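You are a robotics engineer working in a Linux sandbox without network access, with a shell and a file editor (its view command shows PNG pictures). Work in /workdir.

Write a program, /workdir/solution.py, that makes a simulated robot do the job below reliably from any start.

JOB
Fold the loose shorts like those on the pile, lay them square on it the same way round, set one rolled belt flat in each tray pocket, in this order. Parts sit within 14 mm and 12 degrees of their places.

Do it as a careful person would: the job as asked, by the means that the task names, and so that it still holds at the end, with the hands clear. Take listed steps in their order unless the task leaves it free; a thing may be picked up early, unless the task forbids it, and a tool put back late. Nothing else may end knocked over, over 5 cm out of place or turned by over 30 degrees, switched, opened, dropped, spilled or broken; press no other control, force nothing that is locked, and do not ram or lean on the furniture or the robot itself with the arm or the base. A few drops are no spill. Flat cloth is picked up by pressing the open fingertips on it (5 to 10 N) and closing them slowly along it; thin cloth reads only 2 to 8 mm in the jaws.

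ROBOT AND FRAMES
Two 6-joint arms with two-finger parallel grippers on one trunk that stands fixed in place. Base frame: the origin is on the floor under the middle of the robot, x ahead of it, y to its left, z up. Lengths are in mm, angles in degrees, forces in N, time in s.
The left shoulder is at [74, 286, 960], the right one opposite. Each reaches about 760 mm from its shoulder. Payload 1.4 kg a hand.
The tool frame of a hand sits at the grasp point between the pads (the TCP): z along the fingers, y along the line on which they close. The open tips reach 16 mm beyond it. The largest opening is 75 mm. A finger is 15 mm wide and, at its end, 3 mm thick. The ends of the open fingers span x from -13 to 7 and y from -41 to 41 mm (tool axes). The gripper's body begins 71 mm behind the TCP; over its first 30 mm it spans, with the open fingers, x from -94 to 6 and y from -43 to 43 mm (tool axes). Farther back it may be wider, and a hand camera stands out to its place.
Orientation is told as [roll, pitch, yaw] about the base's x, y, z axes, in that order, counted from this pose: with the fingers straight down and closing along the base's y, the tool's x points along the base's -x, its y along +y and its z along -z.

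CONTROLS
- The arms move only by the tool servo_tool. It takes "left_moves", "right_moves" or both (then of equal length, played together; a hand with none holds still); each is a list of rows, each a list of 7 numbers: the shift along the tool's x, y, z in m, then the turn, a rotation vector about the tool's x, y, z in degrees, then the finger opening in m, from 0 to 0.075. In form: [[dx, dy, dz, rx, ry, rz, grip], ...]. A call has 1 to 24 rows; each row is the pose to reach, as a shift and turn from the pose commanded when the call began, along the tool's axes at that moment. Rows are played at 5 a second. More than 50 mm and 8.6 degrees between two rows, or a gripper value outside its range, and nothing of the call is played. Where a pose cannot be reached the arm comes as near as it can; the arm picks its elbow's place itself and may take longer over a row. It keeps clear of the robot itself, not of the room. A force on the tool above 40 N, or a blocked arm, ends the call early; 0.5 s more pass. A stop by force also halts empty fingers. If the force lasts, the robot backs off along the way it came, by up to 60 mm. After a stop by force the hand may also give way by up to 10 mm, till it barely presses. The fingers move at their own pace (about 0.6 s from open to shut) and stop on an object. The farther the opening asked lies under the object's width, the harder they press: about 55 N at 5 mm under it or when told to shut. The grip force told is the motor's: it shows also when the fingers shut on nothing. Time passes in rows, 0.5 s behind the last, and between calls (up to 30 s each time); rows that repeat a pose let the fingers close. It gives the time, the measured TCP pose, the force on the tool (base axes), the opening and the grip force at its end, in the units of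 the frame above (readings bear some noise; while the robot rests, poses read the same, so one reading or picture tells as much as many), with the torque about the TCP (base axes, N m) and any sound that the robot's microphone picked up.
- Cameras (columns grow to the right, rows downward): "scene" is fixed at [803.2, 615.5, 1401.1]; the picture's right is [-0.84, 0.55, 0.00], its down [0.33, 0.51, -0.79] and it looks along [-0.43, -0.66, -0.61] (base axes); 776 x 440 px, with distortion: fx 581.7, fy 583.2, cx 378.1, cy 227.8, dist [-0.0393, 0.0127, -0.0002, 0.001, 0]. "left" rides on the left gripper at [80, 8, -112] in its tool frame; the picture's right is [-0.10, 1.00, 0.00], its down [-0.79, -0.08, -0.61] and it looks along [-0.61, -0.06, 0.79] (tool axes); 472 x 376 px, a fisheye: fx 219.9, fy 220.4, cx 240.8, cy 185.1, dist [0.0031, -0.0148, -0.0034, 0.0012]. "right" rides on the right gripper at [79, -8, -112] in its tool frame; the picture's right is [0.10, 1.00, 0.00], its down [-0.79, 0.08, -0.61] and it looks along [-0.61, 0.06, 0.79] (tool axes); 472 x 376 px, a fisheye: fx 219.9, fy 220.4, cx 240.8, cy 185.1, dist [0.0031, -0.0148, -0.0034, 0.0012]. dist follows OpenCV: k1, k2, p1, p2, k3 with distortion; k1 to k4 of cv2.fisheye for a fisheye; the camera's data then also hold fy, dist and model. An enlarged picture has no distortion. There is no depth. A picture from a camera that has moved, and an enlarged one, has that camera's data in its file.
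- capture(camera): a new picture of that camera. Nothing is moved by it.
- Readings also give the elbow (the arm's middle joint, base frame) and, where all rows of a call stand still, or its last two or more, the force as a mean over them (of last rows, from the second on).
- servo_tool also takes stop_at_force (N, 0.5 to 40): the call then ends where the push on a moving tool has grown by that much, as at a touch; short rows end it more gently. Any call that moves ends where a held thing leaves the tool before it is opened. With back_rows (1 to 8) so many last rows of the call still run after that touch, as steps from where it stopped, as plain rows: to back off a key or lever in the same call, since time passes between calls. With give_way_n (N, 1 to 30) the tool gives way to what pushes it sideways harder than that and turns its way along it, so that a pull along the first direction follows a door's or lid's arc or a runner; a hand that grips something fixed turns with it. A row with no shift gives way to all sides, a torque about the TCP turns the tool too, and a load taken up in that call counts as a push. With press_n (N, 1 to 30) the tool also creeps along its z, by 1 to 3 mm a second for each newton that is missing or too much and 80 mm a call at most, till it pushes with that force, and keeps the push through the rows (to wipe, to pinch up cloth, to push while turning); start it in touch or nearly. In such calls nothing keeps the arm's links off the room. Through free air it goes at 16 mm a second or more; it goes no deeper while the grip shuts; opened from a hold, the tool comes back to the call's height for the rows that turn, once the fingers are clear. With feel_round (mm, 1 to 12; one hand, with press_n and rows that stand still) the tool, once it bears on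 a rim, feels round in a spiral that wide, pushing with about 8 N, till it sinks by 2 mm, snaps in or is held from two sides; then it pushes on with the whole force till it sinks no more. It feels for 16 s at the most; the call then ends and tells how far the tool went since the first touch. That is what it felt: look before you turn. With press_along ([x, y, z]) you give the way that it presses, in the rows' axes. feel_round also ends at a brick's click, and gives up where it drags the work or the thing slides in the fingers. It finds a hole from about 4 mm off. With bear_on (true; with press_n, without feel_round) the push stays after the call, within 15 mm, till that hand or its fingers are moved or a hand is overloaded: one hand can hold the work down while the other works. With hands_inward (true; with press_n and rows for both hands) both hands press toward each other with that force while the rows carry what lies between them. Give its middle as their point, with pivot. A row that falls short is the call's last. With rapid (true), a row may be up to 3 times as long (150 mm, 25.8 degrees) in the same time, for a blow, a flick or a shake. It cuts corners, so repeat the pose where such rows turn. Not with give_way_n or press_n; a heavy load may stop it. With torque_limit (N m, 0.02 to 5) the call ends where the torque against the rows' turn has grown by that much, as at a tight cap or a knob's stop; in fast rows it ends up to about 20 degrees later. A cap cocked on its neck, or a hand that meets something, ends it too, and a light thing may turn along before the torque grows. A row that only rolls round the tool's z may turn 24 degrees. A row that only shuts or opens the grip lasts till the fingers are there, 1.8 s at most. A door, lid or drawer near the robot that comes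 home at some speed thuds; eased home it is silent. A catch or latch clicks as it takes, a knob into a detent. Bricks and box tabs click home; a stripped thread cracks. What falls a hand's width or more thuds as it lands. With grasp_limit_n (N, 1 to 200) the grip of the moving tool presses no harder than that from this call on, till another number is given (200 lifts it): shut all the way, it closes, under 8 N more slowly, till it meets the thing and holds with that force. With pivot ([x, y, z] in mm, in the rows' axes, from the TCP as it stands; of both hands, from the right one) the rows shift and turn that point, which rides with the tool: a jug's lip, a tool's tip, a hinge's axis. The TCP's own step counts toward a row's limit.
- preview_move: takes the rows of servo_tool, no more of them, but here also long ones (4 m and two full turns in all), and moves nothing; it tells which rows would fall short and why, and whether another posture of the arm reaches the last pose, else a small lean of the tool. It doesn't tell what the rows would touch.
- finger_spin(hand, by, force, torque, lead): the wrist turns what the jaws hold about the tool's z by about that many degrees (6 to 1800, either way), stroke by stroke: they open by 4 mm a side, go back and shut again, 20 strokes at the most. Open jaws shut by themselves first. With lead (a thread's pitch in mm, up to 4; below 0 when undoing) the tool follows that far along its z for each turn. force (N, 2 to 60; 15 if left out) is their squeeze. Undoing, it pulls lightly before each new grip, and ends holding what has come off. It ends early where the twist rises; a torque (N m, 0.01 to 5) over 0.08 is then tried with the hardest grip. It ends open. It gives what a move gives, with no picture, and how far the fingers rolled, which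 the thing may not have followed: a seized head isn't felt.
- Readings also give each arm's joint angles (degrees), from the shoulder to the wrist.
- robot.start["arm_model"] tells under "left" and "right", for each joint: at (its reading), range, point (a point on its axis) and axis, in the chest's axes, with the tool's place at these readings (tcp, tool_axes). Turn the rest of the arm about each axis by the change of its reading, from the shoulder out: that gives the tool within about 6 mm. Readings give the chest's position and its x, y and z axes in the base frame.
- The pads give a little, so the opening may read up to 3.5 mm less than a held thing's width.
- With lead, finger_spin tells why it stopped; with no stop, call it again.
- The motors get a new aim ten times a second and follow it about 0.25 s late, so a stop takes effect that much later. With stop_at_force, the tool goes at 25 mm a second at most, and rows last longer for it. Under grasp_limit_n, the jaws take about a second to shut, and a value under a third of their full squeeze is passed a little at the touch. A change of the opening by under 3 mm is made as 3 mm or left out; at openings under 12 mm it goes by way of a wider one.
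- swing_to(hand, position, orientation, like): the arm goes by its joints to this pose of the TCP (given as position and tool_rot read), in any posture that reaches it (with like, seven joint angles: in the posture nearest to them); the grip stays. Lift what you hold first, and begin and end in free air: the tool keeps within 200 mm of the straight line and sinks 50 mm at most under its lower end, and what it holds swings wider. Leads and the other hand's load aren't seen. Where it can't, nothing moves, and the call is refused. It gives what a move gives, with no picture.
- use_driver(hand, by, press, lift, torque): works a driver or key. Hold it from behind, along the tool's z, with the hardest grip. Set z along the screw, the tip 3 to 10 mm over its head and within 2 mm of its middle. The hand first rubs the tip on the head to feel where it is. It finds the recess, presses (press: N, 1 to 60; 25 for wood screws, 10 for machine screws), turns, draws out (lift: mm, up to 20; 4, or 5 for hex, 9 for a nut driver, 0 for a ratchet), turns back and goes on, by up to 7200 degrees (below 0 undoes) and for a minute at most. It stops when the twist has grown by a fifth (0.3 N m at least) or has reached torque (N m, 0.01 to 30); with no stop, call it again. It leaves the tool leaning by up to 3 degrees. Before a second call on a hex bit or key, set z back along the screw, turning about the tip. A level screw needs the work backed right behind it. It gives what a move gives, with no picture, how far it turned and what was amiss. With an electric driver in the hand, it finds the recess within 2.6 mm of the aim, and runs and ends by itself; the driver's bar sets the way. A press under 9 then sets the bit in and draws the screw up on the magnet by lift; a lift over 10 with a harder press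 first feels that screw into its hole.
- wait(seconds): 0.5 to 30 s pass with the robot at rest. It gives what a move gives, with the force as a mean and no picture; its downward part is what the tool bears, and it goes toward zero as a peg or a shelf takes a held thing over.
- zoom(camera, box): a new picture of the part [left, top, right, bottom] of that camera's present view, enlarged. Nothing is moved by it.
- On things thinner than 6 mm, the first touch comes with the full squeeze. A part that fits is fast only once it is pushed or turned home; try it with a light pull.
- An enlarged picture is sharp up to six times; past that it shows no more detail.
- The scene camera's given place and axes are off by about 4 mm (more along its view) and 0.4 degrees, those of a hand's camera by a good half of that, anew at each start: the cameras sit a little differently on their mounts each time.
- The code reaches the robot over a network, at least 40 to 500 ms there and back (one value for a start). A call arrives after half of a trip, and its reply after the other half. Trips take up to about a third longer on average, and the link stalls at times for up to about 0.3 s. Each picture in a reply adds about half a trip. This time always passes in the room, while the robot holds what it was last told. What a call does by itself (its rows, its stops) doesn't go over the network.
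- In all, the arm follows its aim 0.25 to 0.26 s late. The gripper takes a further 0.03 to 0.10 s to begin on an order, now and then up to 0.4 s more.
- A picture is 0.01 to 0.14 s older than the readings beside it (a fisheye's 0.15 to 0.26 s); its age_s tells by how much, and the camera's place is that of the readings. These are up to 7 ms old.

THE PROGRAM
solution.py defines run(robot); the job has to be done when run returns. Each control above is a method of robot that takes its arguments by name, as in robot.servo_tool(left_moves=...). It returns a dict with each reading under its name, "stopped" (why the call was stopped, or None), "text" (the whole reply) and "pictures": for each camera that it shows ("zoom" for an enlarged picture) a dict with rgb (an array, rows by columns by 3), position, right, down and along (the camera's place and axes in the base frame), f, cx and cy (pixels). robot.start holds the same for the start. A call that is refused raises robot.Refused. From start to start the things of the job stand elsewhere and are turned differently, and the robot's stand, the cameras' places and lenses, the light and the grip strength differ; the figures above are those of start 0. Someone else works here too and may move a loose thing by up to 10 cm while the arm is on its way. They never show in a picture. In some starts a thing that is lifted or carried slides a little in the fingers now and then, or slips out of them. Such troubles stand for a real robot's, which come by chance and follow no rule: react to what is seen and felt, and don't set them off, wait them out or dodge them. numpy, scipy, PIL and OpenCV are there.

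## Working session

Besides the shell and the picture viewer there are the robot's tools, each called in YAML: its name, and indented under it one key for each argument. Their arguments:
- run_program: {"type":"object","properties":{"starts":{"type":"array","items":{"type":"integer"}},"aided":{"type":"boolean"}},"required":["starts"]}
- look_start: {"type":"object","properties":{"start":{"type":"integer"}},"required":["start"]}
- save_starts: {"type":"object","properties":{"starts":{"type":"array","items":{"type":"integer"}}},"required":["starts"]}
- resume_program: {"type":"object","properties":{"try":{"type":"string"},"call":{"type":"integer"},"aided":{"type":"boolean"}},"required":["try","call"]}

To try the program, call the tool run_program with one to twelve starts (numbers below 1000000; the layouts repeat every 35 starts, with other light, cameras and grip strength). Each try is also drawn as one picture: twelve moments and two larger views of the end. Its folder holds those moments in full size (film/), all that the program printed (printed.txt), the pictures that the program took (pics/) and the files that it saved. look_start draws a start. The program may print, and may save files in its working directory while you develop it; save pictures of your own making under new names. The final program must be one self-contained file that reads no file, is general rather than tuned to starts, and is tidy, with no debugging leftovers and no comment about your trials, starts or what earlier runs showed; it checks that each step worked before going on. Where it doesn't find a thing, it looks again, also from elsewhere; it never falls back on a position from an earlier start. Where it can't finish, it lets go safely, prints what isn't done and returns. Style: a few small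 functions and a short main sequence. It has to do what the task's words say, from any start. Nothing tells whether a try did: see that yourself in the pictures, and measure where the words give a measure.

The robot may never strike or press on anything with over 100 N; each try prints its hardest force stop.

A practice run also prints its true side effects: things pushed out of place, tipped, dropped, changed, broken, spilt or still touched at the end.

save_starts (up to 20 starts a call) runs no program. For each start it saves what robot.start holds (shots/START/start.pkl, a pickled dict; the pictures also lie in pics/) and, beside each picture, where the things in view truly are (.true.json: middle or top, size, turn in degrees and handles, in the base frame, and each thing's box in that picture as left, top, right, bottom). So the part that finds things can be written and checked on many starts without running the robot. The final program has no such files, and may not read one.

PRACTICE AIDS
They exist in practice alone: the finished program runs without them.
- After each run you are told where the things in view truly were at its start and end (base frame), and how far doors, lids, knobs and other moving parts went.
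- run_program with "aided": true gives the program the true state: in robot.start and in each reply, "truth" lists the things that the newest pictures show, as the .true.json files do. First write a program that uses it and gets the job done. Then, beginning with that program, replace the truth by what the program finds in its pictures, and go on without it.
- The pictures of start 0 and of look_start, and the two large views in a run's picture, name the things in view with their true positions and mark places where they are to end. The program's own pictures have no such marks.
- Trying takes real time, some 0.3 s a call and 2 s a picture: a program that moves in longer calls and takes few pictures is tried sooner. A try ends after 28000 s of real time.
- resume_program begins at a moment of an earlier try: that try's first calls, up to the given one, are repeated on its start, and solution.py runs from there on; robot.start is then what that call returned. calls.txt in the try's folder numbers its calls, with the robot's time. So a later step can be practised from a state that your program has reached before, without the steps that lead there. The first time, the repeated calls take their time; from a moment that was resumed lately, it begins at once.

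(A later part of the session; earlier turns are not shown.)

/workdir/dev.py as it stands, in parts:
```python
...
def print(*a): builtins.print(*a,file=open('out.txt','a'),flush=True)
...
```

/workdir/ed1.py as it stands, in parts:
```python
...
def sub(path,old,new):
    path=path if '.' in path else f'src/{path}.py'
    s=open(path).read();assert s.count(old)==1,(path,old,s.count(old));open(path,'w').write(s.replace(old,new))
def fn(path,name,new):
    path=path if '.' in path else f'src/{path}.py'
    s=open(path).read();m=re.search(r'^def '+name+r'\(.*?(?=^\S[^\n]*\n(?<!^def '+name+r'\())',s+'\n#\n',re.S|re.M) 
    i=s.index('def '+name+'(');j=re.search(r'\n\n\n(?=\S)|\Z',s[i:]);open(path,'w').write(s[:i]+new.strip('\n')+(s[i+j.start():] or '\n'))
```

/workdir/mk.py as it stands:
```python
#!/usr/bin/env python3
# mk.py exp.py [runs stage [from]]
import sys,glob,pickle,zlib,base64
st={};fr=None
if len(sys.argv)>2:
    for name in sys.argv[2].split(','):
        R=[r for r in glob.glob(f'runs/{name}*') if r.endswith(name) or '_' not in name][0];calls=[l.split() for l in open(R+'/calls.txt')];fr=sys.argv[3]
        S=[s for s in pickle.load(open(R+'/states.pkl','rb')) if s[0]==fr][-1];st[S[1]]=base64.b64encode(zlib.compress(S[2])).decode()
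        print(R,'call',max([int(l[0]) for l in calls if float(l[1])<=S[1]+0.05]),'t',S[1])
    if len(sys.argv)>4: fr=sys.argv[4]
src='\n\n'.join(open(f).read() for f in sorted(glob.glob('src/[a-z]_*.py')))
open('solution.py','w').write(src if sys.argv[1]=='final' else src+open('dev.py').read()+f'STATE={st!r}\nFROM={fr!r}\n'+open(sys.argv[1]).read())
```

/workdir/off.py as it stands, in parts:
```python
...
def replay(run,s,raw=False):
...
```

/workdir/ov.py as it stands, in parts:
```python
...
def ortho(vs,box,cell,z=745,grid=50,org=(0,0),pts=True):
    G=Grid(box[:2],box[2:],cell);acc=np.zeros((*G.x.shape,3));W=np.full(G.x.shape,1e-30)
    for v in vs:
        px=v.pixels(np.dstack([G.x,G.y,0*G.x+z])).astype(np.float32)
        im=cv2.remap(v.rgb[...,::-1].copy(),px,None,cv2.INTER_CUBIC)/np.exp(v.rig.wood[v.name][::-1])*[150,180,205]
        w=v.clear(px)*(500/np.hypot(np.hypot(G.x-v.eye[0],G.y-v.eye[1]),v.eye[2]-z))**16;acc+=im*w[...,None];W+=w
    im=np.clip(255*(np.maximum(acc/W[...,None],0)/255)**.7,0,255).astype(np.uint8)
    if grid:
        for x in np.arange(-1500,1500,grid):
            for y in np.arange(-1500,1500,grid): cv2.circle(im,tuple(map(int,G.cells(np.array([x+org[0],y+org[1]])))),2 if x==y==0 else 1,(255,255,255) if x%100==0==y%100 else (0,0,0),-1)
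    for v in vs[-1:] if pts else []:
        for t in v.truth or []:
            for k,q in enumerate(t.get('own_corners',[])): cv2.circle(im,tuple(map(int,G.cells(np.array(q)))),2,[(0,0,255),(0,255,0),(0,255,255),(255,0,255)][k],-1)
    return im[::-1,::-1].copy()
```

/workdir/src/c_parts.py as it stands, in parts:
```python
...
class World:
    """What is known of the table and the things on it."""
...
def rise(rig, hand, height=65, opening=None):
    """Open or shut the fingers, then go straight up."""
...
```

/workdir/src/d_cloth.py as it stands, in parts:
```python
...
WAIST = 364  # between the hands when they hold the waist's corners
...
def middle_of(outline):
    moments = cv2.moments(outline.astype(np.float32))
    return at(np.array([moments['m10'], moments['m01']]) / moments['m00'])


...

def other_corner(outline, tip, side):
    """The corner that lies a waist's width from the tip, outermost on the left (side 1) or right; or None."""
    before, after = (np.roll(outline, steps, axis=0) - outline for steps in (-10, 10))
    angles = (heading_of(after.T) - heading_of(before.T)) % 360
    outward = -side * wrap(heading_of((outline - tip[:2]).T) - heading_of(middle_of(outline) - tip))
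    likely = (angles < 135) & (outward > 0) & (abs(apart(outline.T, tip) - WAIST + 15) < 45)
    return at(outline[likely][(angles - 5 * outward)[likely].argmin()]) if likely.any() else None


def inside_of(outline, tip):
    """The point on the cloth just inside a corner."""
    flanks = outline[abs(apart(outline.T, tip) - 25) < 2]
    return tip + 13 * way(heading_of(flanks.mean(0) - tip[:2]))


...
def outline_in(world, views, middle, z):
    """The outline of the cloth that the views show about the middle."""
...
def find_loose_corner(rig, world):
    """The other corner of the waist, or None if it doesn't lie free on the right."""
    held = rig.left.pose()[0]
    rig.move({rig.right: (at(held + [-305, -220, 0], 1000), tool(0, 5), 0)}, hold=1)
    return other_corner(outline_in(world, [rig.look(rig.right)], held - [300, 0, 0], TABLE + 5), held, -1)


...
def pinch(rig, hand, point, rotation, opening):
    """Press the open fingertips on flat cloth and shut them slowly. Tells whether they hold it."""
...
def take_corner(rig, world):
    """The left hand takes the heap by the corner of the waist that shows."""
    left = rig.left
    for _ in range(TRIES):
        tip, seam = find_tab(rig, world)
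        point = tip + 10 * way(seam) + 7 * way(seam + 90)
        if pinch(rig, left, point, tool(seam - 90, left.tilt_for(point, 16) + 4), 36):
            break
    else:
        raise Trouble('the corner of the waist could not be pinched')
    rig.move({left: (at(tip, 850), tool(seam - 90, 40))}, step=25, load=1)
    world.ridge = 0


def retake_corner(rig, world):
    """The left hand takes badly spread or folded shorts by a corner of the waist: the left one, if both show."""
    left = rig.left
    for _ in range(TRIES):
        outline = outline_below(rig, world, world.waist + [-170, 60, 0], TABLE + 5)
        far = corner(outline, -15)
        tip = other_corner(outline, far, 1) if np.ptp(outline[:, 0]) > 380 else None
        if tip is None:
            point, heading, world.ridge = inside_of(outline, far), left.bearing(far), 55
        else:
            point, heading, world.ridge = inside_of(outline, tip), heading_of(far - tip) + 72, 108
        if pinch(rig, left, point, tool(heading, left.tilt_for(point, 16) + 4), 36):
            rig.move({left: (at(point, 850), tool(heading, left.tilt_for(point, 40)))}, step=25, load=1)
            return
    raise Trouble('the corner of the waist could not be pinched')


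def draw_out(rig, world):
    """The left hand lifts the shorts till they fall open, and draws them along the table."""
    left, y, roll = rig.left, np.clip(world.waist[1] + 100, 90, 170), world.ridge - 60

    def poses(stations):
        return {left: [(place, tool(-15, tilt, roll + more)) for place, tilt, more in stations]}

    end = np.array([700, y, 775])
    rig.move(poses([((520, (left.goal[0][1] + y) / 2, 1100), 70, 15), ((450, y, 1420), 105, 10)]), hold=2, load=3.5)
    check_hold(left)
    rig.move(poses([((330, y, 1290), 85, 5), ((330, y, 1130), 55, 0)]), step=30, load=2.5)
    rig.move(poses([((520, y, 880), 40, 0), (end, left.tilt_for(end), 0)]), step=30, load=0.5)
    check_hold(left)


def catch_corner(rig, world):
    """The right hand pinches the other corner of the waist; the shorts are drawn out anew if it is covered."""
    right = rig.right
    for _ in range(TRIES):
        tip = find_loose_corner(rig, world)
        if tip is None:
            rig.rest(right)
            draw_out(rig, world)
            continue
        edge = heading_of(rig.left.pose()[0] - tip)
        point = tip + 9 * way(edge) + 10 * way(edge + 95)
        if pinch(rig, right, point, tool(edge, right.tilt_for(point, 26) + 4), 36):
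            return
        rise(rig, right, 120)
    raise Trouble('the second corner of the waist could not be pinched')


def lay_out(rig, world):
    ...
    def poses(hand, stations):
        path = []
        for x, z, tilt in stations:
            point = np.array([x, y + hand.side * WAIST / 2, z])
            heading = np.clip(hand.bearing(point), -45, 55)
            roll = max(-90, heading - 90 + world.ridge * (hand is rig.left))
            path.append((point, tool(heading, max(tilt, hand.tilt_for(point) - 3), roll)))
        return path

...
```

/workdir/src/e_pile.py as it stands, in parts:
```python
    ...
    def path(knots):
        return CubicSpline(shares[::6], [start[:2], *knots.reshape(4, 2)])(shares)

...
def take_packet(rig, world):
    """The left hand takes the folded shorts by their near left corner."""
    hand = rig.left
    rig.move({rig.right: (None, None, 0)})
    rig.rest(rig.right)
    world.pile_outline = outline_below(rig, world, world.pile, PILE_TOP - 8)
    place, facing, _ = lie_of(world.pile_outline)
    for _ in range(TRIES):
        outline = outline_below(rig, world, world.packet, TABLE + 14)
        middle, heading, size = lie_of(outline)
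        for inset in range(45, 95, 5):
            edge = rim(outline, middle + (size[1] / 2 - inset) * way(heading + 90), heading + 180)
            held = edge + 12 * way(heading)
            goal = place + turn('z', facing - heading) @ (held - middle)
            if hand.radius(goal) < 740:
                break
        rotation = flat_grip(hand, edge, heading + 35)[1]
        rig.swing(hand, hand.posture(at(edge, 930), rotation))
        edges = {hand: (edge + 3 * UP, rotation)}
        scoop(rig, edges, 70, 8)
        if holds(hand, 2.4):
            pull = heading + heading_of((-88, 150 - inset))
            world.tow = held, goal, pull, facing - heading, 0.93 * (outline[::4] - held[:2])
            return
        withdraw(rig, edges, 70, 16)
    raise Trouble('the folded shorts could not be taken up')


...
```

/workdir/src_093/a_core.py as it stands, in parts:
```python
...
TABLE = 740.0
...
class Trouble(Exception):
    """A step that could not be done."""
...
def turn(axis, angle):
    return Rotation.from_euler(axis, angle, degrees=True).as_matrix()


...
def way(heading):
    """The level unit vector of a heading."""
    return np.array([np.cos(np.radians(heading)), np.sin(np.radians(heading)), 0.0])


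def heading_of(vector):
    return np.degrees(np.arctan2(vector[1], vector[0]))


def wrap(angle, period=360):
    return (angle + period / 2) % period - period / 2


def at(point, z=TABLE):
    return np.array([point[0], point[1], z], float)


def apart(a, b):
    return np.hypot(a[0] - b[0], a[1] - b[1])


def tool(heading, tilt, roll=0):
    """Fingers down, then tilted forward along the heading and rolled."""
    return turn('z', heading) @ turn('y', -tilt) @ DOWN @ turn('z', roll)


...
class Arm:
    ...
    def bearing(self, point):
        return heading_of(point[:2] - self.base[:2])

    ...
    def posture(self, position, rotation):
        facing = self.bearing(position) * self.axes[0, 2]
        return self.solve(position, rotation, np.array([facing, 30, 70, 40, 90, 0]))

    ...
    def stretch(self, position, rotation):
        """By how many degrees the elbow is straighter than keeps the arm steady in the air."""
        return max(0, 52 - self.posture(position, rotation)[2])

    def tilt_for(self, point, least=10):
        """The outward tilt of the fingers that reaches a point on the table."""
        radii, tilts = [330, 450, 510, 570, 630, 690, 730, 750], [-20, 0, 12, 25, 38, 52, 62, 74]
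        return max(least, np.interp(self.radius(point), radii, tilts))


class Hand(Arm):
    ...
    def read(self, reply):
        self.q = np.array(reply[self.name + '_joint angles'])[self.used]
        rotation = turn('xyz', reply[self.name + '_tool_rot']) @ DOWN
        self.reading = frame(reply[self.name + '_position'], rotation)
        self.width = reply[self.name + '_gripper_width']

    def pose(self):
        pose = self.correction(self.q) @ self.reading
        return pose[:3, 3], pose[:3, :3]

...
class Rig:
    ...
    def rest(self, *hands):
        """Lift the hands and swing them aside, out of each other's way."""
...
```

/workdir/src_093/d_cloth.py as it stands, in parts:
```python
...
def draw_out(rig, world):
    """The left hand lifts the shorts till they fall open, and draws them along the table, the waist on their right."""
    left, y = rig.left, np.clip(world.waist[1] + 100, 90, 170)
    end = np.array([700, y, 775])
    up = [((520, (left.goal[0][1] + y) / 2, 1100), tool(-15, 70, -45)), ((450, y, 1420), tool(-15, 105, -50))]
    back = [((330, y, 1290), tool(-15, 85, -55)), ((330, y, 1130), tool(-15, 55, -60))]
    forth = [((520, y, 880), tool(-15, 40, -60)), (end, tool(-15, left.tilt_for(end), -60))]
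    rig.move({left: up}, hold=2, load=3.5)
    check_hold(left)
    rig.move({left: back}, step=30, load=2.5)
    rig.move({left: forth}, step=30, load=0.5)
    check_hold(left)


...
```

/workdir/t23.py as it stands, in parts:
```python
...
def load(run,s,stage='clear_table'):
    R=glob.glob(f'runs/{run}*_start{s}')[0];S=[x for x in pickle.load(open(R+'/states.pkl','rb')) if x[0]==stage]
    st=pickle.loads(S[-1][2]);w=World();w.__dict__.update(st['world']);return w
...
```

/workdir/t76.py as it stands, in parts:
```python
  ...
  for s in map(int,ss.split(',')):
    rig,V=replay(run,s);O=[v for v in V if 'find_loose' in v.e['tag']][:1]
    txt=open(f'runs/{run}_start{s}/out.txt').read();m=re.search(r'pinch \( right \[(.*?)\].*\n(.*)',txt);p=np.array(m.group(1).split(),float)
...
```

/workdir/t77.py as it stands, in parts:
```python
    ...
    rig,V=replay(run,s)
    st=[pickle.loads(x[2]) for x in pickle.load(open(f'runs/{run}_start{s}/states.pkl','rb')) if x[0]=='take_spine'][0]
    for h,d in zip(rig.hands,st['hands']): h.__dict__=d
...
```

View /workdir/v/a.png

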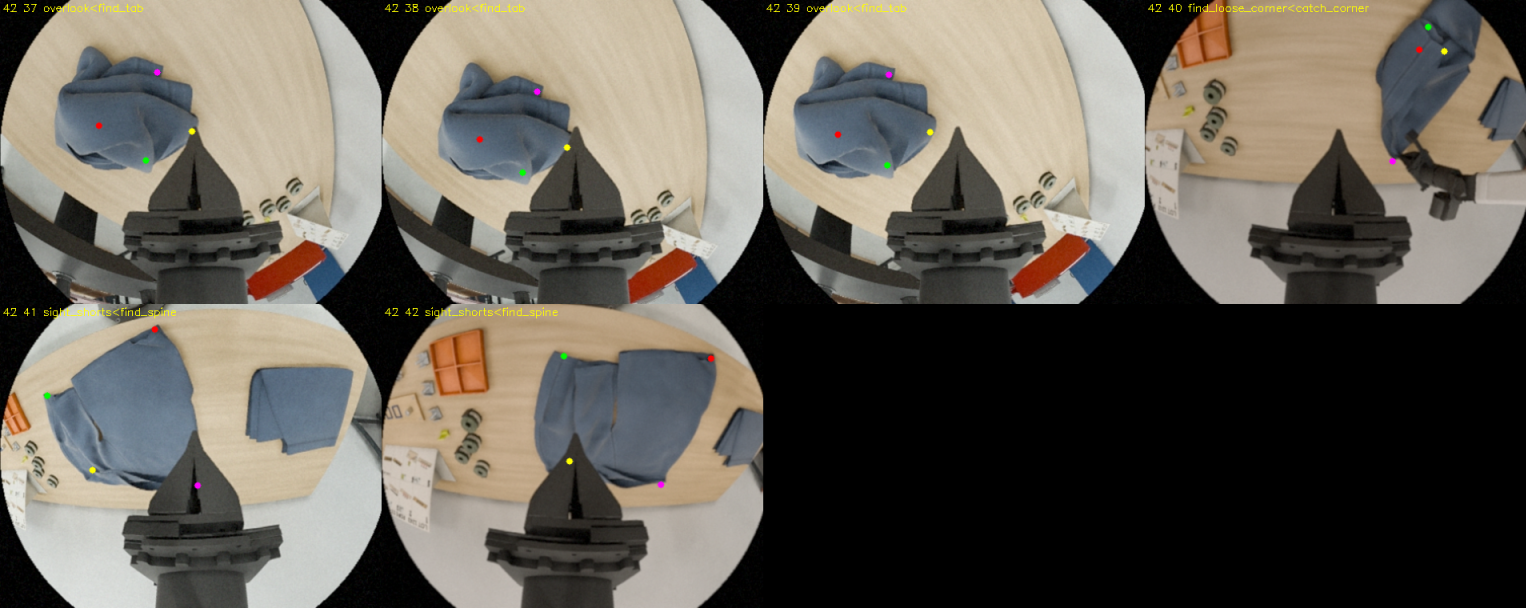

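```bash
cd /workdir; cp -r src src_094; cat ed1.py; cat > /tmp/e.py <<'E'
exec(open('ed1.py').read())
import re
def drop(mod,name):
    p=f'src/{mod}.py';s=open(p).read();s2=re.sub(rf'def {name}\(.*?\n\n\n(?=\S)','',s,count=1,flags=re.S);assert s2!=s;open(p,'w').write(s2)
drop('d_cloth','retake_corner');drop('d_cloth','inside_of')
sub('d_cloth',"    world.ridge = 0\n","")
fn('d_cloth','other_corner','''def other_corner(outline, tip):
    """The outermost corner on the right that lies a waist's width from the tip, or None."""
    before, after = (np.roll(outline, steps, axis=0) - outline for steps in (-10, 10))
    angles = (heading_of(after.T) - heading_of(before.T)) % 360
    outward = wrap(heading_of((outline - tip[:2]).T) - heading_of(middle_of(outline) - tip))
    likely = (angles < 135) & (outline[:, 1] < tip[1] - 100) & (abs(apart(outline.T, tip) - WAIST + 15) < 45)
    return at(outline[likely][(angles - 5 * outward)[likely].argmin()]) if likely.any() else None
''')
sub('d_cloth',"TABLE + 5), held, -1)","TABLE + 5), held)")
sub('d_cloth',"def draw_out(rig, world):","def draw_out(rig, world, roll=-60):")
sub('d_cloth',"left, y, roll = rig.left, np.clip(world.waist[1] + 100, 90, 170), world.ridge - 60","left, y = rig.left, np.clip(world.waist[1] + 100, 90, 170)")
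fn('d_cloth','catch_corner','''def catch_corner(rig, world):
    """The right hand pinches the other corner of the waist; if it is covered, the shorts are turned and drawn anew."""
    right = rig.right
    for roll in (-10, -100, 40, -60, -60):
        tip = find_loose_corner(rig, world)
        if tip is None:
            rig.rest(right)
            draw_out(rig, world, roll)
            continue
        edge = heading_of(rig.left.pose()[0] - tip)
        point = tip + 9 * way(edge) + 10 * way(edge + 95)
        if pinch(rig, right, point, tool(edge, right.tilt_for(point, 26) + 4), 36):
            return
        rise(rig, right, 120)
    raise Trouble('the second corner of the waist could not be pinched')
''')
sub('d_cloth',"""            roll = max(-90, heading - 90 + world.ridge * (hand is rig.left))
            path.append((point, tool(heading, max(tilt, hand.tilt_for(point) - 3), roll)))
""","""            rotations = [tool(heading, more, max(-90, heading - 90)) for more in range(tilt, 63, 2)]
            path.append((point, next((each for each in rotations if hand.stretch(point, each) < 10), rotations[-1])))
""")
sub('e_pile',"goal = place + turn('z', facing - heading) @ (held - middle)","goal = place + turn('z', facing - heading) @ (held - middle) + 11 * way(facing + 90)")
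E
python3 /tmp/e.py; diff src_093/e_pile.py src/e_pile.py; python3 - <<'E'
from ov import *
for run,s in (('093',60),('093',144),('093',58),('093',61),('093',54)):
    rig,V=replay(run,s)
    st=[pickle.loads(x[2]) for x in pickle.load(open(f'runs/{run}_start{s}/states.pkl','rb')) if x[0]=='take_spine'][0]
    for h,d in zip(rig.hands,st['hands']): h.__dict__=d
    far,y=st['world']['waist'][:2]
    for hand in rig.hands:
        o=[]
        for x,z,tilt in [(430, 1000, 45), (300, 1225, 62), (215, 1215, 60),(215, 1180, 57), (far - 260, 990, 35), (far - 30, 790, 35), (far, 762, 35)]:
            point = np.array([x, y + hand.side * WAIST / 2, z]);heading = np.clip(hand.bearing(point), -45, 55)
            t=next((m for m in range(tilt,63,2) if hand.stretch(point,tool(heading,m,max(-90,heading-90)))<10),62)
            o.append((round(max(tilt,hand.tilt_for(point)-3)),t,int(hand.posture(point,tool(heading,t,max(-90,heading-90)))[2])))
        print(s,hand.name,o)
E
python3 - <<'E'
from off import *
import re
for run,ss in (('093',(51,52,54,55,57,58,59,60,61,63,77,144)),('094',(64,67,68,70,71,72,73,76,78,89,90,95)),('092',(42,43,45,46,50,109))):
  for s in ss:
    rig,V=replay(run,s);v=[v for v in V if 'find_loose' in v.e['tag']][0]
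    w=World();w.__dict__.update([pickle.loads(x[2]) for x in pickle.load(open(f'runs/{run}_start{s}/states.pkl','rb')) if x[0]=='catch_corner'][0]['world'])
    held=v.e['pose']['left'][0];t=other_corner(outline_in(w,[v],held-[300,0,0],TABLE+5),held);T=np.array([t for t in v.truth if 'own_corners' in t][0]['own_corners'])[2]
    print(s,None if t is None else ((t-T)[:2].round().tolist(),round(held[1]-t[1])),end='; ')
E
```

```text
import re
def sub(path,old,new):
    path=path if '.' in path else f'src/{path}.py'
    s=open(path).read();assert s.count(old)==1,(path,old,s.count(old));open(path,'w').write(s.replace(old,new))
def fn(path,name,new):
    path=path if '.' in path else f'src/{path}.py'
    s=open(path).read();m=re.search(r'^def '+name+r'\(.*?(?=^\S[^\n]*\n(?<!^def '+name+r'\())',s+'\n#\n',re.S|re.M) 
    i=s.index('def '+name+'(');j=re.search(r'\n\n\n(?=\S)|\Z',s[i:]);open(path,'w').write(s[:i]+new.strip('\n')+(s[i+j.start():] or '\n'))
17,23d16
< def folded_outline(rig, world, middle, z):
<     """The outline of folded shorts, seen from above by the left hand."""
<     sideways = way(rig.left.bearing(middle) + 90)
<     views = [overlook(rig, rig.left, at(middle + s * sideways, z), 350) for s in (-80, 80)]
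<     return outline_in(world, views, middle, z)
< 
< 
107c100
<     world.pile_outline = folded_outline(rig, world, world.pile, PILE_TOP - 8)
---
>     world.pile_outline = outline_below(rig, world, world.pile, PILE_TOP - 8)
110c103
<         outline = folded_outline(rig, world, world.packet, TABLE + 14)
---
>         outline = outline_below(rig, world, world.packet, TABLE + 14)
115c108
<             goal = place + turn('z', facing - heading) @ (held - middle) + 5 * way(facing + 90)  # the underside lags
---
>             goal = place + turn('z', facing - heading) @ (held - middle) + 11 * way(facing + 90)
147c140,141
<             turned = sight_turn(watch_tow(rig, world), world.pile_outline[::4], shape, point, headings[leg[-1]] - pull)
---
>             view, expected = watch_tow(rig, world), headings[leg[-1]] - pull
>             turned = sight_turn(view, world.pile_outline[::4], shape, point, expected) + 5  # the top leads the outline
159c153
<     middle, heading, extent = lie_of(folded_outline(rig, world, world.pile, PILE_TOP + 10))
---
>     middle, heading, extent = lie_of(outline_below(rig, world, world.pile, PILE_TOP + 10))
60 left [(45, 45, 128), (62, 62, 98), (60, 60, 91), (57, 57, 100), (35, 35, 117), (35, 35, 72), (37, 35, 56)]
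60 right [(45, 45, 103), (62, 62, 82), (60, 60, 86), (57, 57, 94), (35, 35, 89), (41, 45, 46), (47, 55, 45)]
144 left [(45, 45, 125), (62, 62, 94), (60, 60, 89), (57, 57, 98), (35, 35, 113), (35, 35, 66), (40, 35, 49)]
144 right [(45, 45, 98), (62, 62, 72), (60, 60, 74), (57, 57, 83), (35, 35, 82), (50, 43, 45), (56, 51, 44)]
58 left [(45, 45, 129), (62, 62, 98), (60, 60, 90), (57, 57, 99), (35, 35, 118), (35, 35, 74), (37, 35, 60)]
58 right [(45, 45, 109), (62, 62, 86), (60, 60, 89), (57, 57, 97), (35, 35, 97), (39, 39, 46), (46, 47, 44)]
61 left [(45, 45, 129), (62, 62, 98), (60, 60, 91), (57, 57, 99), (35, 35, 118), (35, 35, 73), (37, 35, 58)]
61 right [(45, 45, 111), (62, 62, 83), (60, 60, 86), (57, 57, 94), (35, 35, 98), (41, 35, 49), (47, 41, 45)]
54 left [(45, 45, 128), (62, 62, 98), (60, 60, 92), (57, 57, 100), (35, 35, 117), (35, 35, 71), (37, 35, 56)]
54 right [(45, 45, 108), (62, 62, 84), (60, 60, 87), (57, 57, 96), (35, 35, 94), (41, 39, 43), (47, 47, 42)]
51 ([-1.0, 5.0], 142); 52 ([-1.0, 5.0], 126); 54 ([-3.0, 6.0], 121); 55 ([-6.0, 2.0], 160); 57 ([-4.0, 4.0], 137); 58 ([-4.0, 5.0], 138); 59 ([-3.0, 4.0], 127); 60 ([2.0, 5.0], 150); 61 ([-2.0, 5.0], 134); 63 ([-1.0, 4.0], 141); 77 ([-4.0, 0.0], 160); 144 ([2.0, 5.0], 138); 64 ([-4.0, 1.0], 151); 67 ([-4.0, 3.0], 130); 68 ([0.0, 5.0], 117); 70 ([-2.0, 6.0], 152); 71 ([-5.0, 5.0], 144); 72 ([1.0, 4.0], 150); 73 ([-6.0, 3.0], 154); 76 ([-3.0, 0.0], 162); 78 ([-4.0, -1.0], 143); 89 ([-3.0, 5.0], 135); 90 ([1.0, 3.0], 124); 95 ([-6.0, 5.0], 162); 42 None; 43 ([-6.0, 2.0], 156); 45 ([-5.0, 3.0], 152); 46 ([-1.0, -4.0], 163); 50 ([1.0, 5.0], 137); 109 ([-6.0, 8.0], 148); 
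```

```bash
cd /workdir; ./mk.py x11.py && python3 -m pyflakes solution.py 2>/dev/null | head; python3 -c "import solution"; cp -r src src_095
```

```text
(no output)
```

run_program:
  starts: [110,79,83,84,88,91,97,100,101,104,82,130]
  aided: true

```text
start 110: the program ran to its end; ended at 757 s after 503 calls; force stops 0; side effects: none; picture: runs/095_start110/film.png
truly, at the start (base frame, mm): blue work shorts middle [489.0, 44.0, 773.0], its own corners (two of the hem, then the upper outer ends) [[443.0, 60.0, 741.0], [441.0, -54.0, 741.0], [548.0, -76.0, 747.0], [583.0, 44.0, 742.0]], the middle of its top edge [511.0, -30.0, 741.0], 18% lying open; orange tray middle [680.0, -356.0, 751.0], turned -85.0 degrees; rolled belt middle [352.0, -369.0, 758.0], turned -151.0 degrees; rolled belt middle [323.0, -481.0, 758.0], turned -66.0 degrees; rolled belt middle [530.0, -169.0, 758.0], turned -95.0 degrees; rolled belt middle [359.0, -256.0, 758.0], turned -165.0 degrees; clip body middle [320.0, -560.0, 759.0], turned -86.0 degrees; clip body middle [405.0, -564.0, 759.0], turned -97.0 degrees; clip body middle [490.0, -568.0, 759.0], turned -81.0 degrees
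truly, at the end (base frame, mm): blue work shorts middle [490.0, 455.0, 783.0], its own corners (two of the hem, then the upper outer ends) [[543.0, 289.0, 788.0], [517.0, 283.0, 787.0], [605.0, 385.0, 821.0], [611.0, 374.0, 787.0]], the middle of its top edge [657.0, 532.0, 781.0], 29% lying open; orange tray middle [680.0, -356.0, 751.0], turned -85.0 degrees; rolled belt middle [644.0, -399.0, 762.0], turned -158.0 degrees; rolled belt middle [639.0, -324.0, 762.0], turned -33.0 degrees; rolled belt middle [719.0, -390.0, 762.0], turned -108.0 degrees; rolled belt middle [711.0, -317.0, 762.0], turned -177.0 degrees; clip body middle [320.0, -560.0, 759.0], turned -86.0 degrees; clip body middle [405.0, -564.0, 759.0], turned -97.0 degrees; clip body middle [490.0, -568.0, 759.0], turned -81.0 degrees; lot tag middle [565.0, -560.0, 759.0], turned -82.0 degrees; folded work shorts middle [530.0, 429.0, 764.0], turned -93.0 degrees; folded work shorts middle [523.0, 420.0, 748.0], turned -95.0 degrees

start 79: the program ran to its end; ended at 668 s after 483 calls; force stops 0; side effects: none; picture: runs/095_start79/film.png
truly, at the start (base frame, mm): blue work shorts middle [383.0, 352.0, 773.0], its own corners (two of the hem, then the upper outer ends) [[336.0, 364.0, 741.0], [344.0, 249.0, 741.0], [452.0, 237.0, 747.0], [477.0, 360.0, 742.0]], the middle of its top edge [411.0, 280.0, 741.0], 18% lying open; orange tray middle [534.0, -118.0, 751.0], turned -9.0 degrees; rolled belt middle [322.0, 100.0, 758.0], turned -37.0 degrees; rolled belt middle [395.0, -97.0, 758.0], turned 51.0 degrees; rolled belt middle [319.0, -8.0, 758.0], turned -161.0 degrees; rolled belt middle [334.0, -220.0, 758.0], turned -100.0 degrees; clip body middle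 [270.0, -310.0, 759.0], turned -86.0 degrees; clip body middle [355.0, -314.0, 759.0], turned -97.0 degrees; clip body middle [440.0, -318.0, 759.0], turned -81.0 degrees; lot tag middle [515.0, -310.0, 759.0], turned -82.0 degrees
truly, at the end (base frame, mm): blue work shorts middle [434.0, 772.0, 783.0], its own corners (two of the hem, then the upper outer ends) [[459.0, 610.0, 777.0], [410.0, 579.0, 779.0], [542.0, 662.0, 788.0], [539.0, 691.0, 783.0]], the middle of its top edge [601.0, 823.0, 780.0], 31% lying open; orange tray middle [535.0, -116.0, 751.0], turned -8.0 degrees; rolled belt middle [577.0, -84.0, 762.0], turned -71.0 degrees; rolled belt middle [506.0, -71.0, 762.0], turned 46.0 degrees; rolled belt middle [563.0, -156.0, 762.0], turned 168.0 degrees; rolled belt middle [498.0, -145.0, 762.0], turned -97.0 degrees; clip body middle [355.0, -314.0, 759.0], turned -97.0 degrees; looped wire rope middle [280.0, -615.0, 759.0], turned -90.0 degrees; clip body middle [440.0, -318.0, 759.0], turned -81.0 degrees; clip body middle [270.0, -310.0, 759.0], turned -86.0 degrees; rope rest middle [280.0, -600.0, 747.0], turned -90.0 degrees; lot tag middle [515.0, -310.0, 759.0], turned -82.0 degrees; folded work shorts middle [445.0, 728.0, 764.0], turned -113.0 degrees; folded work shorts middle [449.0, 731.0, 748.0], turned -116.0 degrees; leaflet middle [689.0, -600.0, 873.0], turned -90.0 degrees

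start 83: the program ran to its end; ended at 576 s after 449 calls; force stops 0; side effects: none; picture: runs/095_start83/film.png
truly, at the start (base frame, mm): blue work shorts middle [450.0, 246.0, 773.0], its own corners (two of the hem, then the upper outer ends) [[408.0, 271.0, 741.0], [383.0, 159.0, 741.0], [483.0, 116.0, 747.0], [542.0, 228.0, 742.0]], the middle of its top edge [456.0, 169.0, 741.0], 18% lying open; orange tray middle [579.0, -93.0, 751.0], turned 10.0 degrees; rolled belt middle [419.0, -195.0, 758.0], turned -61.0 degrees; rolled belt middle [395.0, -308.0, 758.0], turned -45.0 degrees; rolled belt middle [378.0, 27.0, 758.0], turned 177.0 degrees; rolled belt middle [521.0, -307.0, 758.0], turned -119.0 degrees; clip body middle [370.0, -410.0, 759.0], turned -86.0 degrees; clip body middle [455.0, -414.0, 759.0], turned -97.0 degrees
truly, at the end (base frame, mm): blue work shorts middle [604.0, 646.0, 784.0], its own corners (two of the hem, then the upper outer ends) [[676.0, 491.0, 790.0], [681.0, 481.0, 766.0], [710.0, 556.0, 792.0], [705.0, 612.0, 777.0]], the middle of its top edge [754.0, 735.0, 784.0], 29% lying open; orange tray middle [581.0, -91.0, 751.0], turned 10.0 degrees; rolled belt middle [624.0, -122.0, 762.0], turned -60.0 degrees; rolled belt middle [549.0, -135.0, 762.0], turned -26.0 degrees; rolled belt middle [542.0, -56.0, 762.0], turned 158.0 degrees; rolled belt middle [614.0, -47.0, 762.0], turned -93.0 degrees; clip body middle [370.0, -410.0, 759.0], turned -86.0 degrees; clip body middle [455.0, -414.0, 759.0], turned -97.0 degrees; clip body middle [540.0, -418.0, 759.0], turned -81.0 degrees; looped wire rope middle [380.0, -715.0, 759.0], turned -90.0 degrees; lot tag middle [615.0, -410.0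, 759.0], turned -82.0 degrees; rope rest middle [380.0, -700.0, 747.0], turned -90.0 degrees

start 84: the program ran to its end; ended at 839 s after 501 calls; force stops 0; side effects: none; picture: runs/095_start84/film.png
truly, at the start (base frame, mm): blue work shorts middle [492.0, 488.0, 773.0], its own corners (two of the hem, then the upper outer ends) [[444.0, 482.0, 741.0], [493.0, 378.0, 741.0], [598.0, 406.0, 747.0], [576.0, 529.0, 742.0]], the middle of its top edge [544.0, 431.0, 741.0], 18% lying open; orange tray middle [658.0, 125.0, 751.0], turned -70.0 degrees; rolled belt middle [300.0, 254.0, 758.0], turned 9.0 degrees; rolled belt middle [263.0, -30.0, 758.0], turned 149.0 degrees; rolled belt middle [369.0, 88.0, 758.0], turned -110.0 degrees; rolled belt middle [509.0, -71.0, 758.0], turned -16.0 degrees; clip body middle [270.0, -160.0, 759.0], turned -86.0 degrees; clip body middle [355.0, -164.0, 759.0], turned -97.0 degrees; clip body middle [440.0, -168.0, 759.0], turned -81.0 degrees; lot tag middle [515.0, -160.0, 759.0], turned -82.0 degrees
truly, at the end (base frame, mm): blue work shorts middle [402.0, 980.0, 785.0], its own corners (two of the hem, then the upper outer ends) [[550.0, 885.0, 799.0], [522.0, 833.0, 771.0], [515.0, 997.0, 821.0], [533.0, 994.0, 788.0]], the middle of its top edge [457.0, 1138.0, 745.0], 29% lying open; orange tray middle [651.0, 126.0, 751.0], turned -69.0 degrees; rolled belt middle [675.0, 173.0, 762.0], turned -16.0 degrees; rolled belt middle [604.0, 148.0, 762.0], turned 139.0 degrees; rolled belt middle [633.0, 81.0, 762.0], turned -124.0 degrees; rolled belt middle [699.0, 104.0, 762.0], turned -11.0 degrees; looped wire rope middle [280.0, -465.0, 759.0], turned -90.0 degrees;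 rope rest middle [280.0, -450.0, 747.0], turned -90.0 degrees; leaflet middle [704.0, -466.0, 873.0], turned -93.0 degrees; clip body middle [355.0, -164.0, 759.0], turned -97.0 degrees; clip body middle [440.0, -168.0, 759.0], turned -81.0 degrees; clip body middle [270.0, -160.0, 759.0], turned -86.0 degrees; clip saddle middle [360.0, -730.0, 744.0], turned -85.0 degrees

start 88: the program ran to its end; ended at 823 s after 488 calls; force stops 0; side effects: none; picture: runs/095_start88/film.png
truly, at the start (base frame, mm): blue work shorts middle [365.0, 428.0, 773.0], its own corners (two of the hem, then the upper outer ends) [[317.0, 436.0, 741.0], [335.0, 323.0, 741.0], [444.0, 320.0, 747.0], [458.0, 445.0, 742.0]], the middle of its top edge [399.0, 359.0, 741.0], 18% lying open; orange tray middle [554.0, -72.0, 751.0], turned 17.0 degrees; rolled belt middle [393.0, -68.0, 758.0], turned -9.0 degrees; rolled belt middle [310.0, -4.0, 758.0], turned 97.0 degrees; rolled belt middle [228.0, -153.0, 758.0], turned 10.0 degrees; rolled belt middle [465.0, 175.0, 758.0], turned -117.0 degrees; looped wire rope middle [230.0, -565.0, 759.0], turned -90.0 degrees; rope rest middle [230.0, -550.0, 747.0], turned -90.0 degrees; clip body middle [305.0, -264.0, 759.0], turned -97.0 degrees; clip body middle [220.0, -260.0, 759.0], turned -86.0 degrees; clip body middle [390.0, -268.0, 759.0], turned -81.0 degrees; lot tag middle [465.0, -260.0, 759.0], turned -82.0 degrees; leaflet middle [639.0, -550.0, 873.0], turned -90.0 degrees
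truly, at the end (base frame, mm): blue work shorts middle [386.0, 795.0, 783.0], its own corners (two of the hem, then the upper outer ends) [[513.0, 688.0, 797.0], [504.0, 671.0, 778.0], [518.0, 792.0, 824.0], [532.0, 790.0, 790.0]], the middle of its top edge [476.0, 960.0, 781.0], 29% lying open; orange tray middle [558.0, -69.0, 751.0], turned 17.0 degrees; rolled belt middle [512.0, -45.0, 762.0], turned -34.0 degrees; rolled belt middle [582.0, -24.0, 762.0], turned 76.0 degrees; rolled belt middle [533.0, -116.0, 762.0], turned -56.0 degrees; rolled belt middle [599.0, -95.0, 762.0], turned -151.0 degrees; looped wire rope middle [230.0, -565.0, 759.0], turned -90.0 degrees; clip body middle [390.0, -268.0, 759.0], turned -81.0 degrees; rope rest middle [230.0, -550.0, 747.0], turned -90.0 degrees; clip body middle [305.0, -264.0, 759.0], turned -97.0 degrees; lot tag middle [465.0, -260.0, 759.0], turned -82.0 degrees; leaflet middle [639.0, -550.0, 873.0], turned -90.0 degrees; clip body middle [220.0, -260.0, 759.0], turned -86.0 degrees; folded work shorts middle [412.0, 791.0, 764.0], turned -67.0 degrees; folded work shorts middle [402.0, 792.0, 748.0], turned -70.0 degrees

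start 91: the program ran to its end; ended at 703 s after 461 calls; force stops 0; side effects: none; picture: runs/095_start91/film.png
truly, at the start (base frame, mm): blue work shorts middle [585.0, 247.0, 773.0], its own corners (two of the hem, then the upper outer ends) [[537.0, 251.0, 741.0], [563.0, 140.0, 741.0], [672.0, 145.0, 747.0], [676.0, 270.0, 742.0]], the middle of its top edge [625.0, 180.0, 741.0], 18% lying open; orange tray middle [646.0, -152.0, 751.0], turned -175.0 degrees; rolled belt middle [499.0, 32.0, 758.0], turned -143.0 degrees; rolled belt middle [377.0, -104.0, 758.0], turned -85.0 degrees; rolled belt middle [593.0, -330.0, 758.0], turned 21.0 degrees; rolled belt middle [389.0, -337.0, 758.0], turned -75.0 degrees; clip body middle [370.0, -410.0, 759.0], turned -86.0 degrees; clip body middle [455.0, -414.0, 759.0], turned -97.0 degrees; clip body middle [540.0, -418.0, 759.0], turned -81.0 degrees
truly, at the end (base frame, mm): blue work shorts middle [495.0, 619.0, 783.0], its own corners (two of the hem, then the upper outer ends) [[639.0, 489.0, 761.0], [613.0, 458.0, 771.0], [614.0, 627.0, 816.0], [609.0, 622.0, 782.0]], the middle of its top edge [570.0, 783.0, 762.0], 31% lying open; orange tray middle [649.0, -149.0, 751.0], turned -175.0 degrees; rolled belt middle [687.0, -183.0, 762.0], turned -170.0 degrees; rolled belt middle [608.0, -115.0, 762.0], turned -99.0 degrees; rolled belt middle [679.0, -110.0, 762.0], turned 42.0 degrees; rolled belt middle [612.0, -190.0, 762.0], turned -58.0 degrees; clip body middle [370.0, -410.0, 759.0], turned -86.0 degrees; clip body middle [455.0, -414.0, 759.0], turned -97.0 degrees; clip body middle [540.0, -418.0, 759.0], turned -81.0 degrees; folded work shorts middle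 [511.0, 585.0, 764.0], turned -80.0 degrees; looped wire rope middle [380.0, -715.0, 759.0], turned -90.0 degrees; lot tag middle [615.0, -410.0, 759.0], turned -82.0 degrees; rope rest middle [380.0, -700.0, 747.0], turned -90.0 degrees

start 97: the program ran to its end; ended at 791 s after 488 calls; force stops 0; side effects: none; picture: runs/095_start97/film.png
truly, at the start (base frame, mm): blue work shorts middle [439.0, 445.0, 773.0], its own corners (two of the hem, then the upper outer ends) [[391.0, 454.0, 741.0], [406.0, 340.0, 741.0], [515.0, 334.0, 747.0], [532.0, 458.0, 742.0]], the middle of its top edge [471.0, 374.0, 741.0], 18% lying open; orange tray middle [638.0, -7.0, 751.0], turned -34.0 degrees; rolled belt middle [449.0, 199.0, 758.0], turned -86.0 degrees; rolled belt middle [281.0, -120.0, 758.0], turned 133.0 degrees; rolled belt middle [395.0, 19.0, 758.0], turned -23.0 degrees; rolled belt middle [283.0, -32.0, 758.0], turned -89.0 degrees; looped wire rope middle [280.0, -515.0, 759.0], turned -90.0 degrees; rope rest middle [280.0, -500.0, 747.0], turned -90.0 degrees; clip body middle [270.0, -210.0, 759.0], turned -86.0 degrees; clip body middle [355.0, -214.0, 759.0], turned -97.0 degrees; clip body middle [440.0, -218.0, 759.0], turned -81.0 degrees; lot tag middle [515.0, -210.0, 759.0], turned -82.0 degrees; leaflet middle [689.0, -500.0, 873.0], turned -90.0 degrees; clip saddle middle [275.0, -780.0, 744.0], turned -96.0 degrees; clip saddle middle [360.0, -780.0, 744.0], turned -85.0 degrees
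truly, at the end (base frame, mm): blue work shorts middle [467.0, 860.0, 783.0], its own corners (two of the hem, then the upper outer ends) [[559.0, 707.0, 783.0], [520.0, 670.0, 775.0], [572.0, 796.0, 821.0], [593.0, 824.0, 793.0]], the middle of its top edge [605.0, 968.0, 785.0], 31% lying open; orange tray middle [633.0, -8.0, 751.0], turned -35.0 degrees; rolled belt middle [681.0, 0.0, 762.0], turned -114.0 degrees; rolled belt middle [580.0, -17.0, 762.0], turned 119.0 degrees; rolled belt middle [622.0, 40.0, 762.0], turned -39.0 degrees; rolled belt middle [641.0, -61.0, 762.0], turned -116.0 degrees; looped wire rope middle [280.0, -515.0, 759.0], turned -90.0 degrees; rope rest middle [280.0, -500.0, 747.0], turned -90.0 degrees; clip body middle [355.0, -214.0, 759.0], turned -97.0 degrees; clip body middle [440.0, -218.0, 759.0], turned -81.0 degrees; clip body middle [270.0, -210.0, 759.0], turned -86.0 degrees; leaflet middle [700.0, -512.0, 873.0], turned -92.0 degrees; lot tag middle [515.0, -210.0, 759.0], turned -82.0 degrees

start 100: the program ran to its end; ended at 916 s after 545 calls; force stops 0; side effects: none; picture: runs/095_start100/film.png
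truly, at the start (base frame, mm): blue work shorts middle [477.0, 528.0, 773.0], its own corners (two of the hem, then the upper outer ends) [[429.0, 537.0, 741.0], [444.0, 423.0, 741.0], [552.0, 416.0, 747.0], [570.0, 541.0, 742.0]], the middle of its top edge [509.0, 457.0, 741.0], 18% lying open; orange tray middle [703.0, 32.0, 751.0], turned -54.0 degrees; rolled belt middle [357.0, -5.0, 758.0], turned 134.0 degrees; rolled belt middle [500.0, -77.0, 758.0], turned 36.0 degrees; rolled belt middle [539.0, 293.0, 758.0], turned -92.0 degrees; rolled belt middle [503.0, 212.0, 758.0], turned 11.0 degrees; looped wire rope middle [380.0, -465.0, 759.0], turned -90.0 degrees; rope rest middle [380.0, -450.0, 747.0], turned -90.0 degrees; clip body middle [370.0, -160.0, 759.0], turned -86.0 degrees; clip body middle [455.0, -164.0, 759.0], turned -97.0 degrees; clip body middle [540.0, -168.0, 759.0], turned -81.0 degrees; clip saddle middle [375.0, -730.0, 744.0], turned -96.0 degrees; clip saddle middle [460.0, -730.0, 744.0], turned -85.0 degrees; lot tag middle [615.0, -160.0, 759.0], turned -82.0 degrees
truly, at the end (base frame, mm): blue work shorts middle [491.0, 886.0, 784.0], its own corners (two of the hem, then the upper outer ends) [[605.0, 751.0, 778.0], [569.0, 713.0, 780.0], [620.0, 837.0, 797.0], [597.0, 831.0, 790.0]], the middle of its top edge [620.0, 1005.0, 777.0], 29% lying open; orange tray middle [699.0, 31.0, 751.0], turned -55.0 degrees; rolled belt middle [648.0, 43.0, 762.0], turned 118.0 degrees; rolled belt middle [690.0, -18.0, 762.0], turned 30.0 degrees; rolled belt middle [754.0, 29.0, 762.0], turned -157.0 degrees; rolled belt middle [711.0, 87.0, 762.0], turned -9.0 degrees; looped wire rope middle [380.0, -465.0, 759.0], turned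 -90.0 degrees; rope rest middle [380.0, -450.0, 747.0], turned -90.0 degrees; clip body middle [370.0, -160.0, 759.0], turned -86.0 degrees; clip body middle [455.0, -164.0, 759.0], turned -97.0 degrees; clip saddle middle [375.0, -730.0, 744.0], turned -96.0 degrees

start 101: the program ran to its end; ended at 704 s after 506 calls; force stops 0; side effects: none; picture: runs/095_start101/film.png
truly, at the start (base frame, mm): blue work shorts middle [517.0, 449.0, 773.0], its own corners (two of the hem, then the upper outer ends) [[476.0, 476.0, 741.0], [446.0, 365.0, 741.0], [545.0, 318.0, 747.0], [608.0, 427.0, 742.0]], the middle of its top edge [520.0, 372.0, 741.0], 18% lying open; orange tray middle [565.0, 185.0, 751.0], turned -83.0 degrees; rolled belt middle [392.0, 267.0, 758.0], turned -95.0 degrees; rolled belt middle [324.0, -1.0, 758.0], turned 100.0 degrees; rolled belt middle [356.0, 89.0, 758.0], turned -64.0 degrees; rolled belt middle [379.0, -128.0, 758.0], turned 81.0 degrees; clip body middle [320.0, -210.0, 759.0], turned -86.0 degrees; clip body middle [405.0, -214.0, 759.0], turned -97.0 degrees; clip body middle [490.0, -218.0, 759.0], turned -81.0 degrees; lot tag middle [565.0, -210.0, 759.0], turned -82.0 degrees
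truly, at the end (base frame, mm): blue work shorts middle [471.0, 808.0, 784.0], its own corners (two of the hem, then the upper outer ends) [[537.0, 624.0, 779.0], [486.0, 619.0, 786.0], [599.0, 762.0, 816.0], [572.0, 753.0, 781.0]], the middle of its top edge [618.0, 923.0, 777.0], 31% lying open; orange tray middle [561.0, 188.0, 751.0], turned -81.0 degrees; rolled belt middle [524.0, 225.0, 762.0], turned -94.0 degrees; rolled belt middle [595.0, 236.0, 762.0], turned 106.0 degrees; rolled belt middle [605.0, 160.0, 762.0], turned -66.0 degrees; rolled belt middle [535.0, 152.0, 762.0], turned 107.0 degrees; looped wire rope middle [330.0, -515.0, 759.0], turned -90.0 degrees; rope rest middle [330.0, -500.0, 747.0], turned -90.0 degrees; clip body middle [405.0, -214.0, 759.0], turned -97.0 degrees; clip body middle [320.0, -210.0, 759.0], turned -86.0 degrees; clip body middle [490.0, -218.0, 759.0], turned -81.0 degrees; lot tag middle [565.0, -210.0, 759.0], turned -82.0 degrees; folded work shorts middle [487.0, 775.0, 764.0], turned -100.0 degrees

start 104: the program ran to its end; ended at 702 s after 510 calls; force stops 0; side effects: none; picture: runs/095_start104/film.png
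truly, at the start (base frame, mm): blue work shorts middle [348.0, 417.0, 773.0], its own corners (two of the hem, then the upper outer ends) [[300.0, 415.0, 741.0], [342.0, 308.0, 741.0], [449.0, 329.0, 747.0], [435.0, 453.0, 742.0]], the middle of its top edge [397.0, 357.0, 741.0], 18% lying open; orange tray middle [597.0, -38.0, 751.0], turned 92.0 degrees; rolled belt middle [507.0, 123.0, 758.0], turned -3.0 degrees; rolled belt middle [272.0, -118.0, 758.0], turned -91.0 degrees; rolled belt middle [387.0, -27.0, 758.0], turned -105.0 degrees; rolled belt middle [356.0, 198.0, 758.0], turned 155.0 degrees; looped wire rope middle [280.0, -515.0, 759.0], turned -90.0 degrees; rope rest middle [280.0, -500.0, 747.0], turned -90.0 degrees; clip body middle [270.0, -210.0, 759.0], turned -86.0 degrees; clip body middle [355.0, -214.0, 759.0], turned -97.0 degrees; clip body middle [440.0, -218.0, 759.0], turned -81.0 degrees; lot tag middle [515.0, -210.0, 759.0], turned -82.0 degrees; leaflet middle [689.0, -500.0, 873.0], turned -90.0 degrees; clip saddle middle [275.0, -780.0, 744.0], turned -96.0 degrees
truly, at the end (base frame, mm): blue work shorts middle [425.0, 905.0, 785.0], its own corners (two of the hem, then the upper outer ends) [[528.0, 749.0, 779.0], [466.0, 724.0, 785.0], [554.0, 865.0, 807.0], [518.0, 852.0, 777.0]], the middle of its top edge [561.0, 1028.0, 774.0], 30% lying open; orange tray middle [597.0, -37.0, 751.0], turned 92.0 degrees; rolled belt middle [638.0, 2.0, 762.0], turned -26.0 degrees; rolled belt middle [561.0, -73.0, 762.0], turned -159.0 degrees; rolled belt middle [565.0, 5.0, 762.0], turned -114.0 degrees; rolled belt middle [636.0, -73.0, 762.0], turned 117.0 degrees; looped wire rope middle [280.0, -515.0, 759.0],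 turned -90.0 degrees; rope rest middle [280.0, -500.0, 747.0], turned -90.0 degrees; clip body middle [355.0, -214.0, 759.0], turned -97.0 degrees; clip body middle [440.0, -218.0, 759.0], turned -81.0 degrees; clip body middle [270.0, -210.0, 759.0], turned -86.0 degrees; leaflet middle [689.0, -500.0, 873.0], turned -90.0 degrees; lot tag middle [515.0, -210.0, 759.0], turned -82.0 degrees

start 82: the program ran to its end; ended at 747 s after 507 calls; force stops 0; side effects: none; picture: runs/095_start82/film.png
truly, at the start (base frame, mm): blue work shorts middle [535.0, 284.0, 773.0], its own corners (two of the hem, then the upper outer ends) [[490.0, 301.0, 741.0], [485.0, 187.0, 741.0], [592.0, 163.0, 747.0], [629.0, 282.0, 742.0]], the middle of its top edge [555.0, 210.0, 741.0], 18% lying open; orange tray middle [747.0, -97.0, 751.0], turned -113.0 degrees; rolled belt middle [395.0, -151.0, 758.0], turned -91.0 degrees; rolled belt middle [405.0, -302.0, 758.0], turned 138.0 degrees; rolled belt middle [400.0, 39.0, 758.0], turned 73.0 degrees; rolled belt middle [551.0, -195.0, 758.0], turned 5.0 degrees; clip body middle [370.0, -410.0, 759.0], turned -86.0 degrees; clip body middle [455.0, -414.0, 759.0], turned -97.0 degrees; clip body middle [540.0, -418.0, 759.0], turned -81.0 degrees; lot tag middle [615.0, -410.0, 759.0], turned -82.0 degrees
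truly, at the end (base frame, mm): blue work shorts middle [536.0, 683.0, 784.0], its own corners (two of the hem, then the upper outer ends) [[657.0, 546.0, 777.0], [619.0, 523.0, 787.0], [657.0, 626.0, 813.0], [640.0, 662.0, 777.0]], the middle of its top edge [666.0, 796.0, 780.0], 29% lying open; orange tray middle [745.0, -86.0, 751.0], turned -105.0 degrees; rolled belt middle [721.0, -36.0, 762.0], turned -75.0 degrees; rolled belt middle [699.0, -109.0, 762.0], turned 171.0 degrees; rolled belt middle [769.0, -128.0, 762.0], turned 51.0 degrees; rolled belt middle [791.0, -60.0, 762.0], turned 27.0 degrees; clip body middle [370.0, -410.0, 759.0], turned -86.0 degrees; clip body middle [455.0, -414.0, 759.0], turned -97.0 degrees; clip body middle [540.0, -418.0, 759.0], turned -81.0 degrees; looped wire rope middle [380.0, -715.0, 759.0], turned -90.0 degrees; lot tag middle [615.0, -410.0, 759.0], turned -82.0 degrees; rope rest middle [380.0, -700.0, 747.0], turned -90.0 degrees; folded work shorts middle [555.0, 661.0, 764.0], turned -88.0 degrees

start 130: the program ran to its end; ended at 644 s after 483 calls; force stops 0; side effects: none; picture: runs/095_start130/film.png
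truly, at the start (base frame, mm): blue work shorts middle [535.0, 323.0, 773.0], its own corners (two of the hem, then the upper outer ends) [[487.0, 321.0, 741.0], [529.0, 214.0, 741.0], [636.0, 234.0, 747.0], [622.0, 359.0, 742.0]], the middle of its top edge [584.0, 263.0, 741.0], 18% lying open; orange tray middle [678.0, -60.0, 751.0], turned 129.0 degrees; rolled belt middle [428.0, 27.0, 758.0], turned -6.0 degrees; rolled belt middle [312.0, -273.0, 758.0], turned 7.0 degrees; rolled belt middle [330.0, -106.0, 758.0], turned -79.0 degrees; rolled belt middle [495.0, -82.0, 758.0], turned 103.0 degrees; clip body middle [320.0, -360.0, 759.0], turned -86.0 degrees; clip body middle [405.0, -364.0, 759.0], turned -97.0 degrees; clip body middle [490.0, -368.0, 759.0], turned -81.0 degrees; lot tag middle [565.0, -360.0, 759.0], turned -82.0 degrees
truly, at the end (base frame, mm): blue work shorts middle [502.0, 683.0, 784.0], its own corners (two of the hem, then the upper outer ends) [[559.0, 542.0, 803.0], [551.0, 499.0, 778.0], [606.0, 597.0, 804.0], [619.0, 647.0, 789.0]], the middle of its top edge [648.0, 766.0, 783.0], 29% lying open; orange tray middle [634.0, -95.0, 751.0], turned 126.0 degrees; rolled belt middle [680.0, -100.0, 762.0], turned -32.0 degrees; rolled belt middle [437.0, -281.0, 758.0], turned 4.0 degrees; rolled belt middle [509.0, -256.0, 768.0], turned -89.0 degrees; rolled belt middle [646.0, -44.0, 762.0], turned 100.0 degrees; folded work shorts middle [521.0, 664.0, 764.0], turned -96.0 degrees; folded work shorts middle [514.0, 659.0, 748.0], turned -99.0 degrees
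^^^^^^^^
  File "solution.py", line 834, in sight_belt
    raise Trouble('a belt was lost from sight')
<run_path>.Trouble: a belt was lost from sight
```

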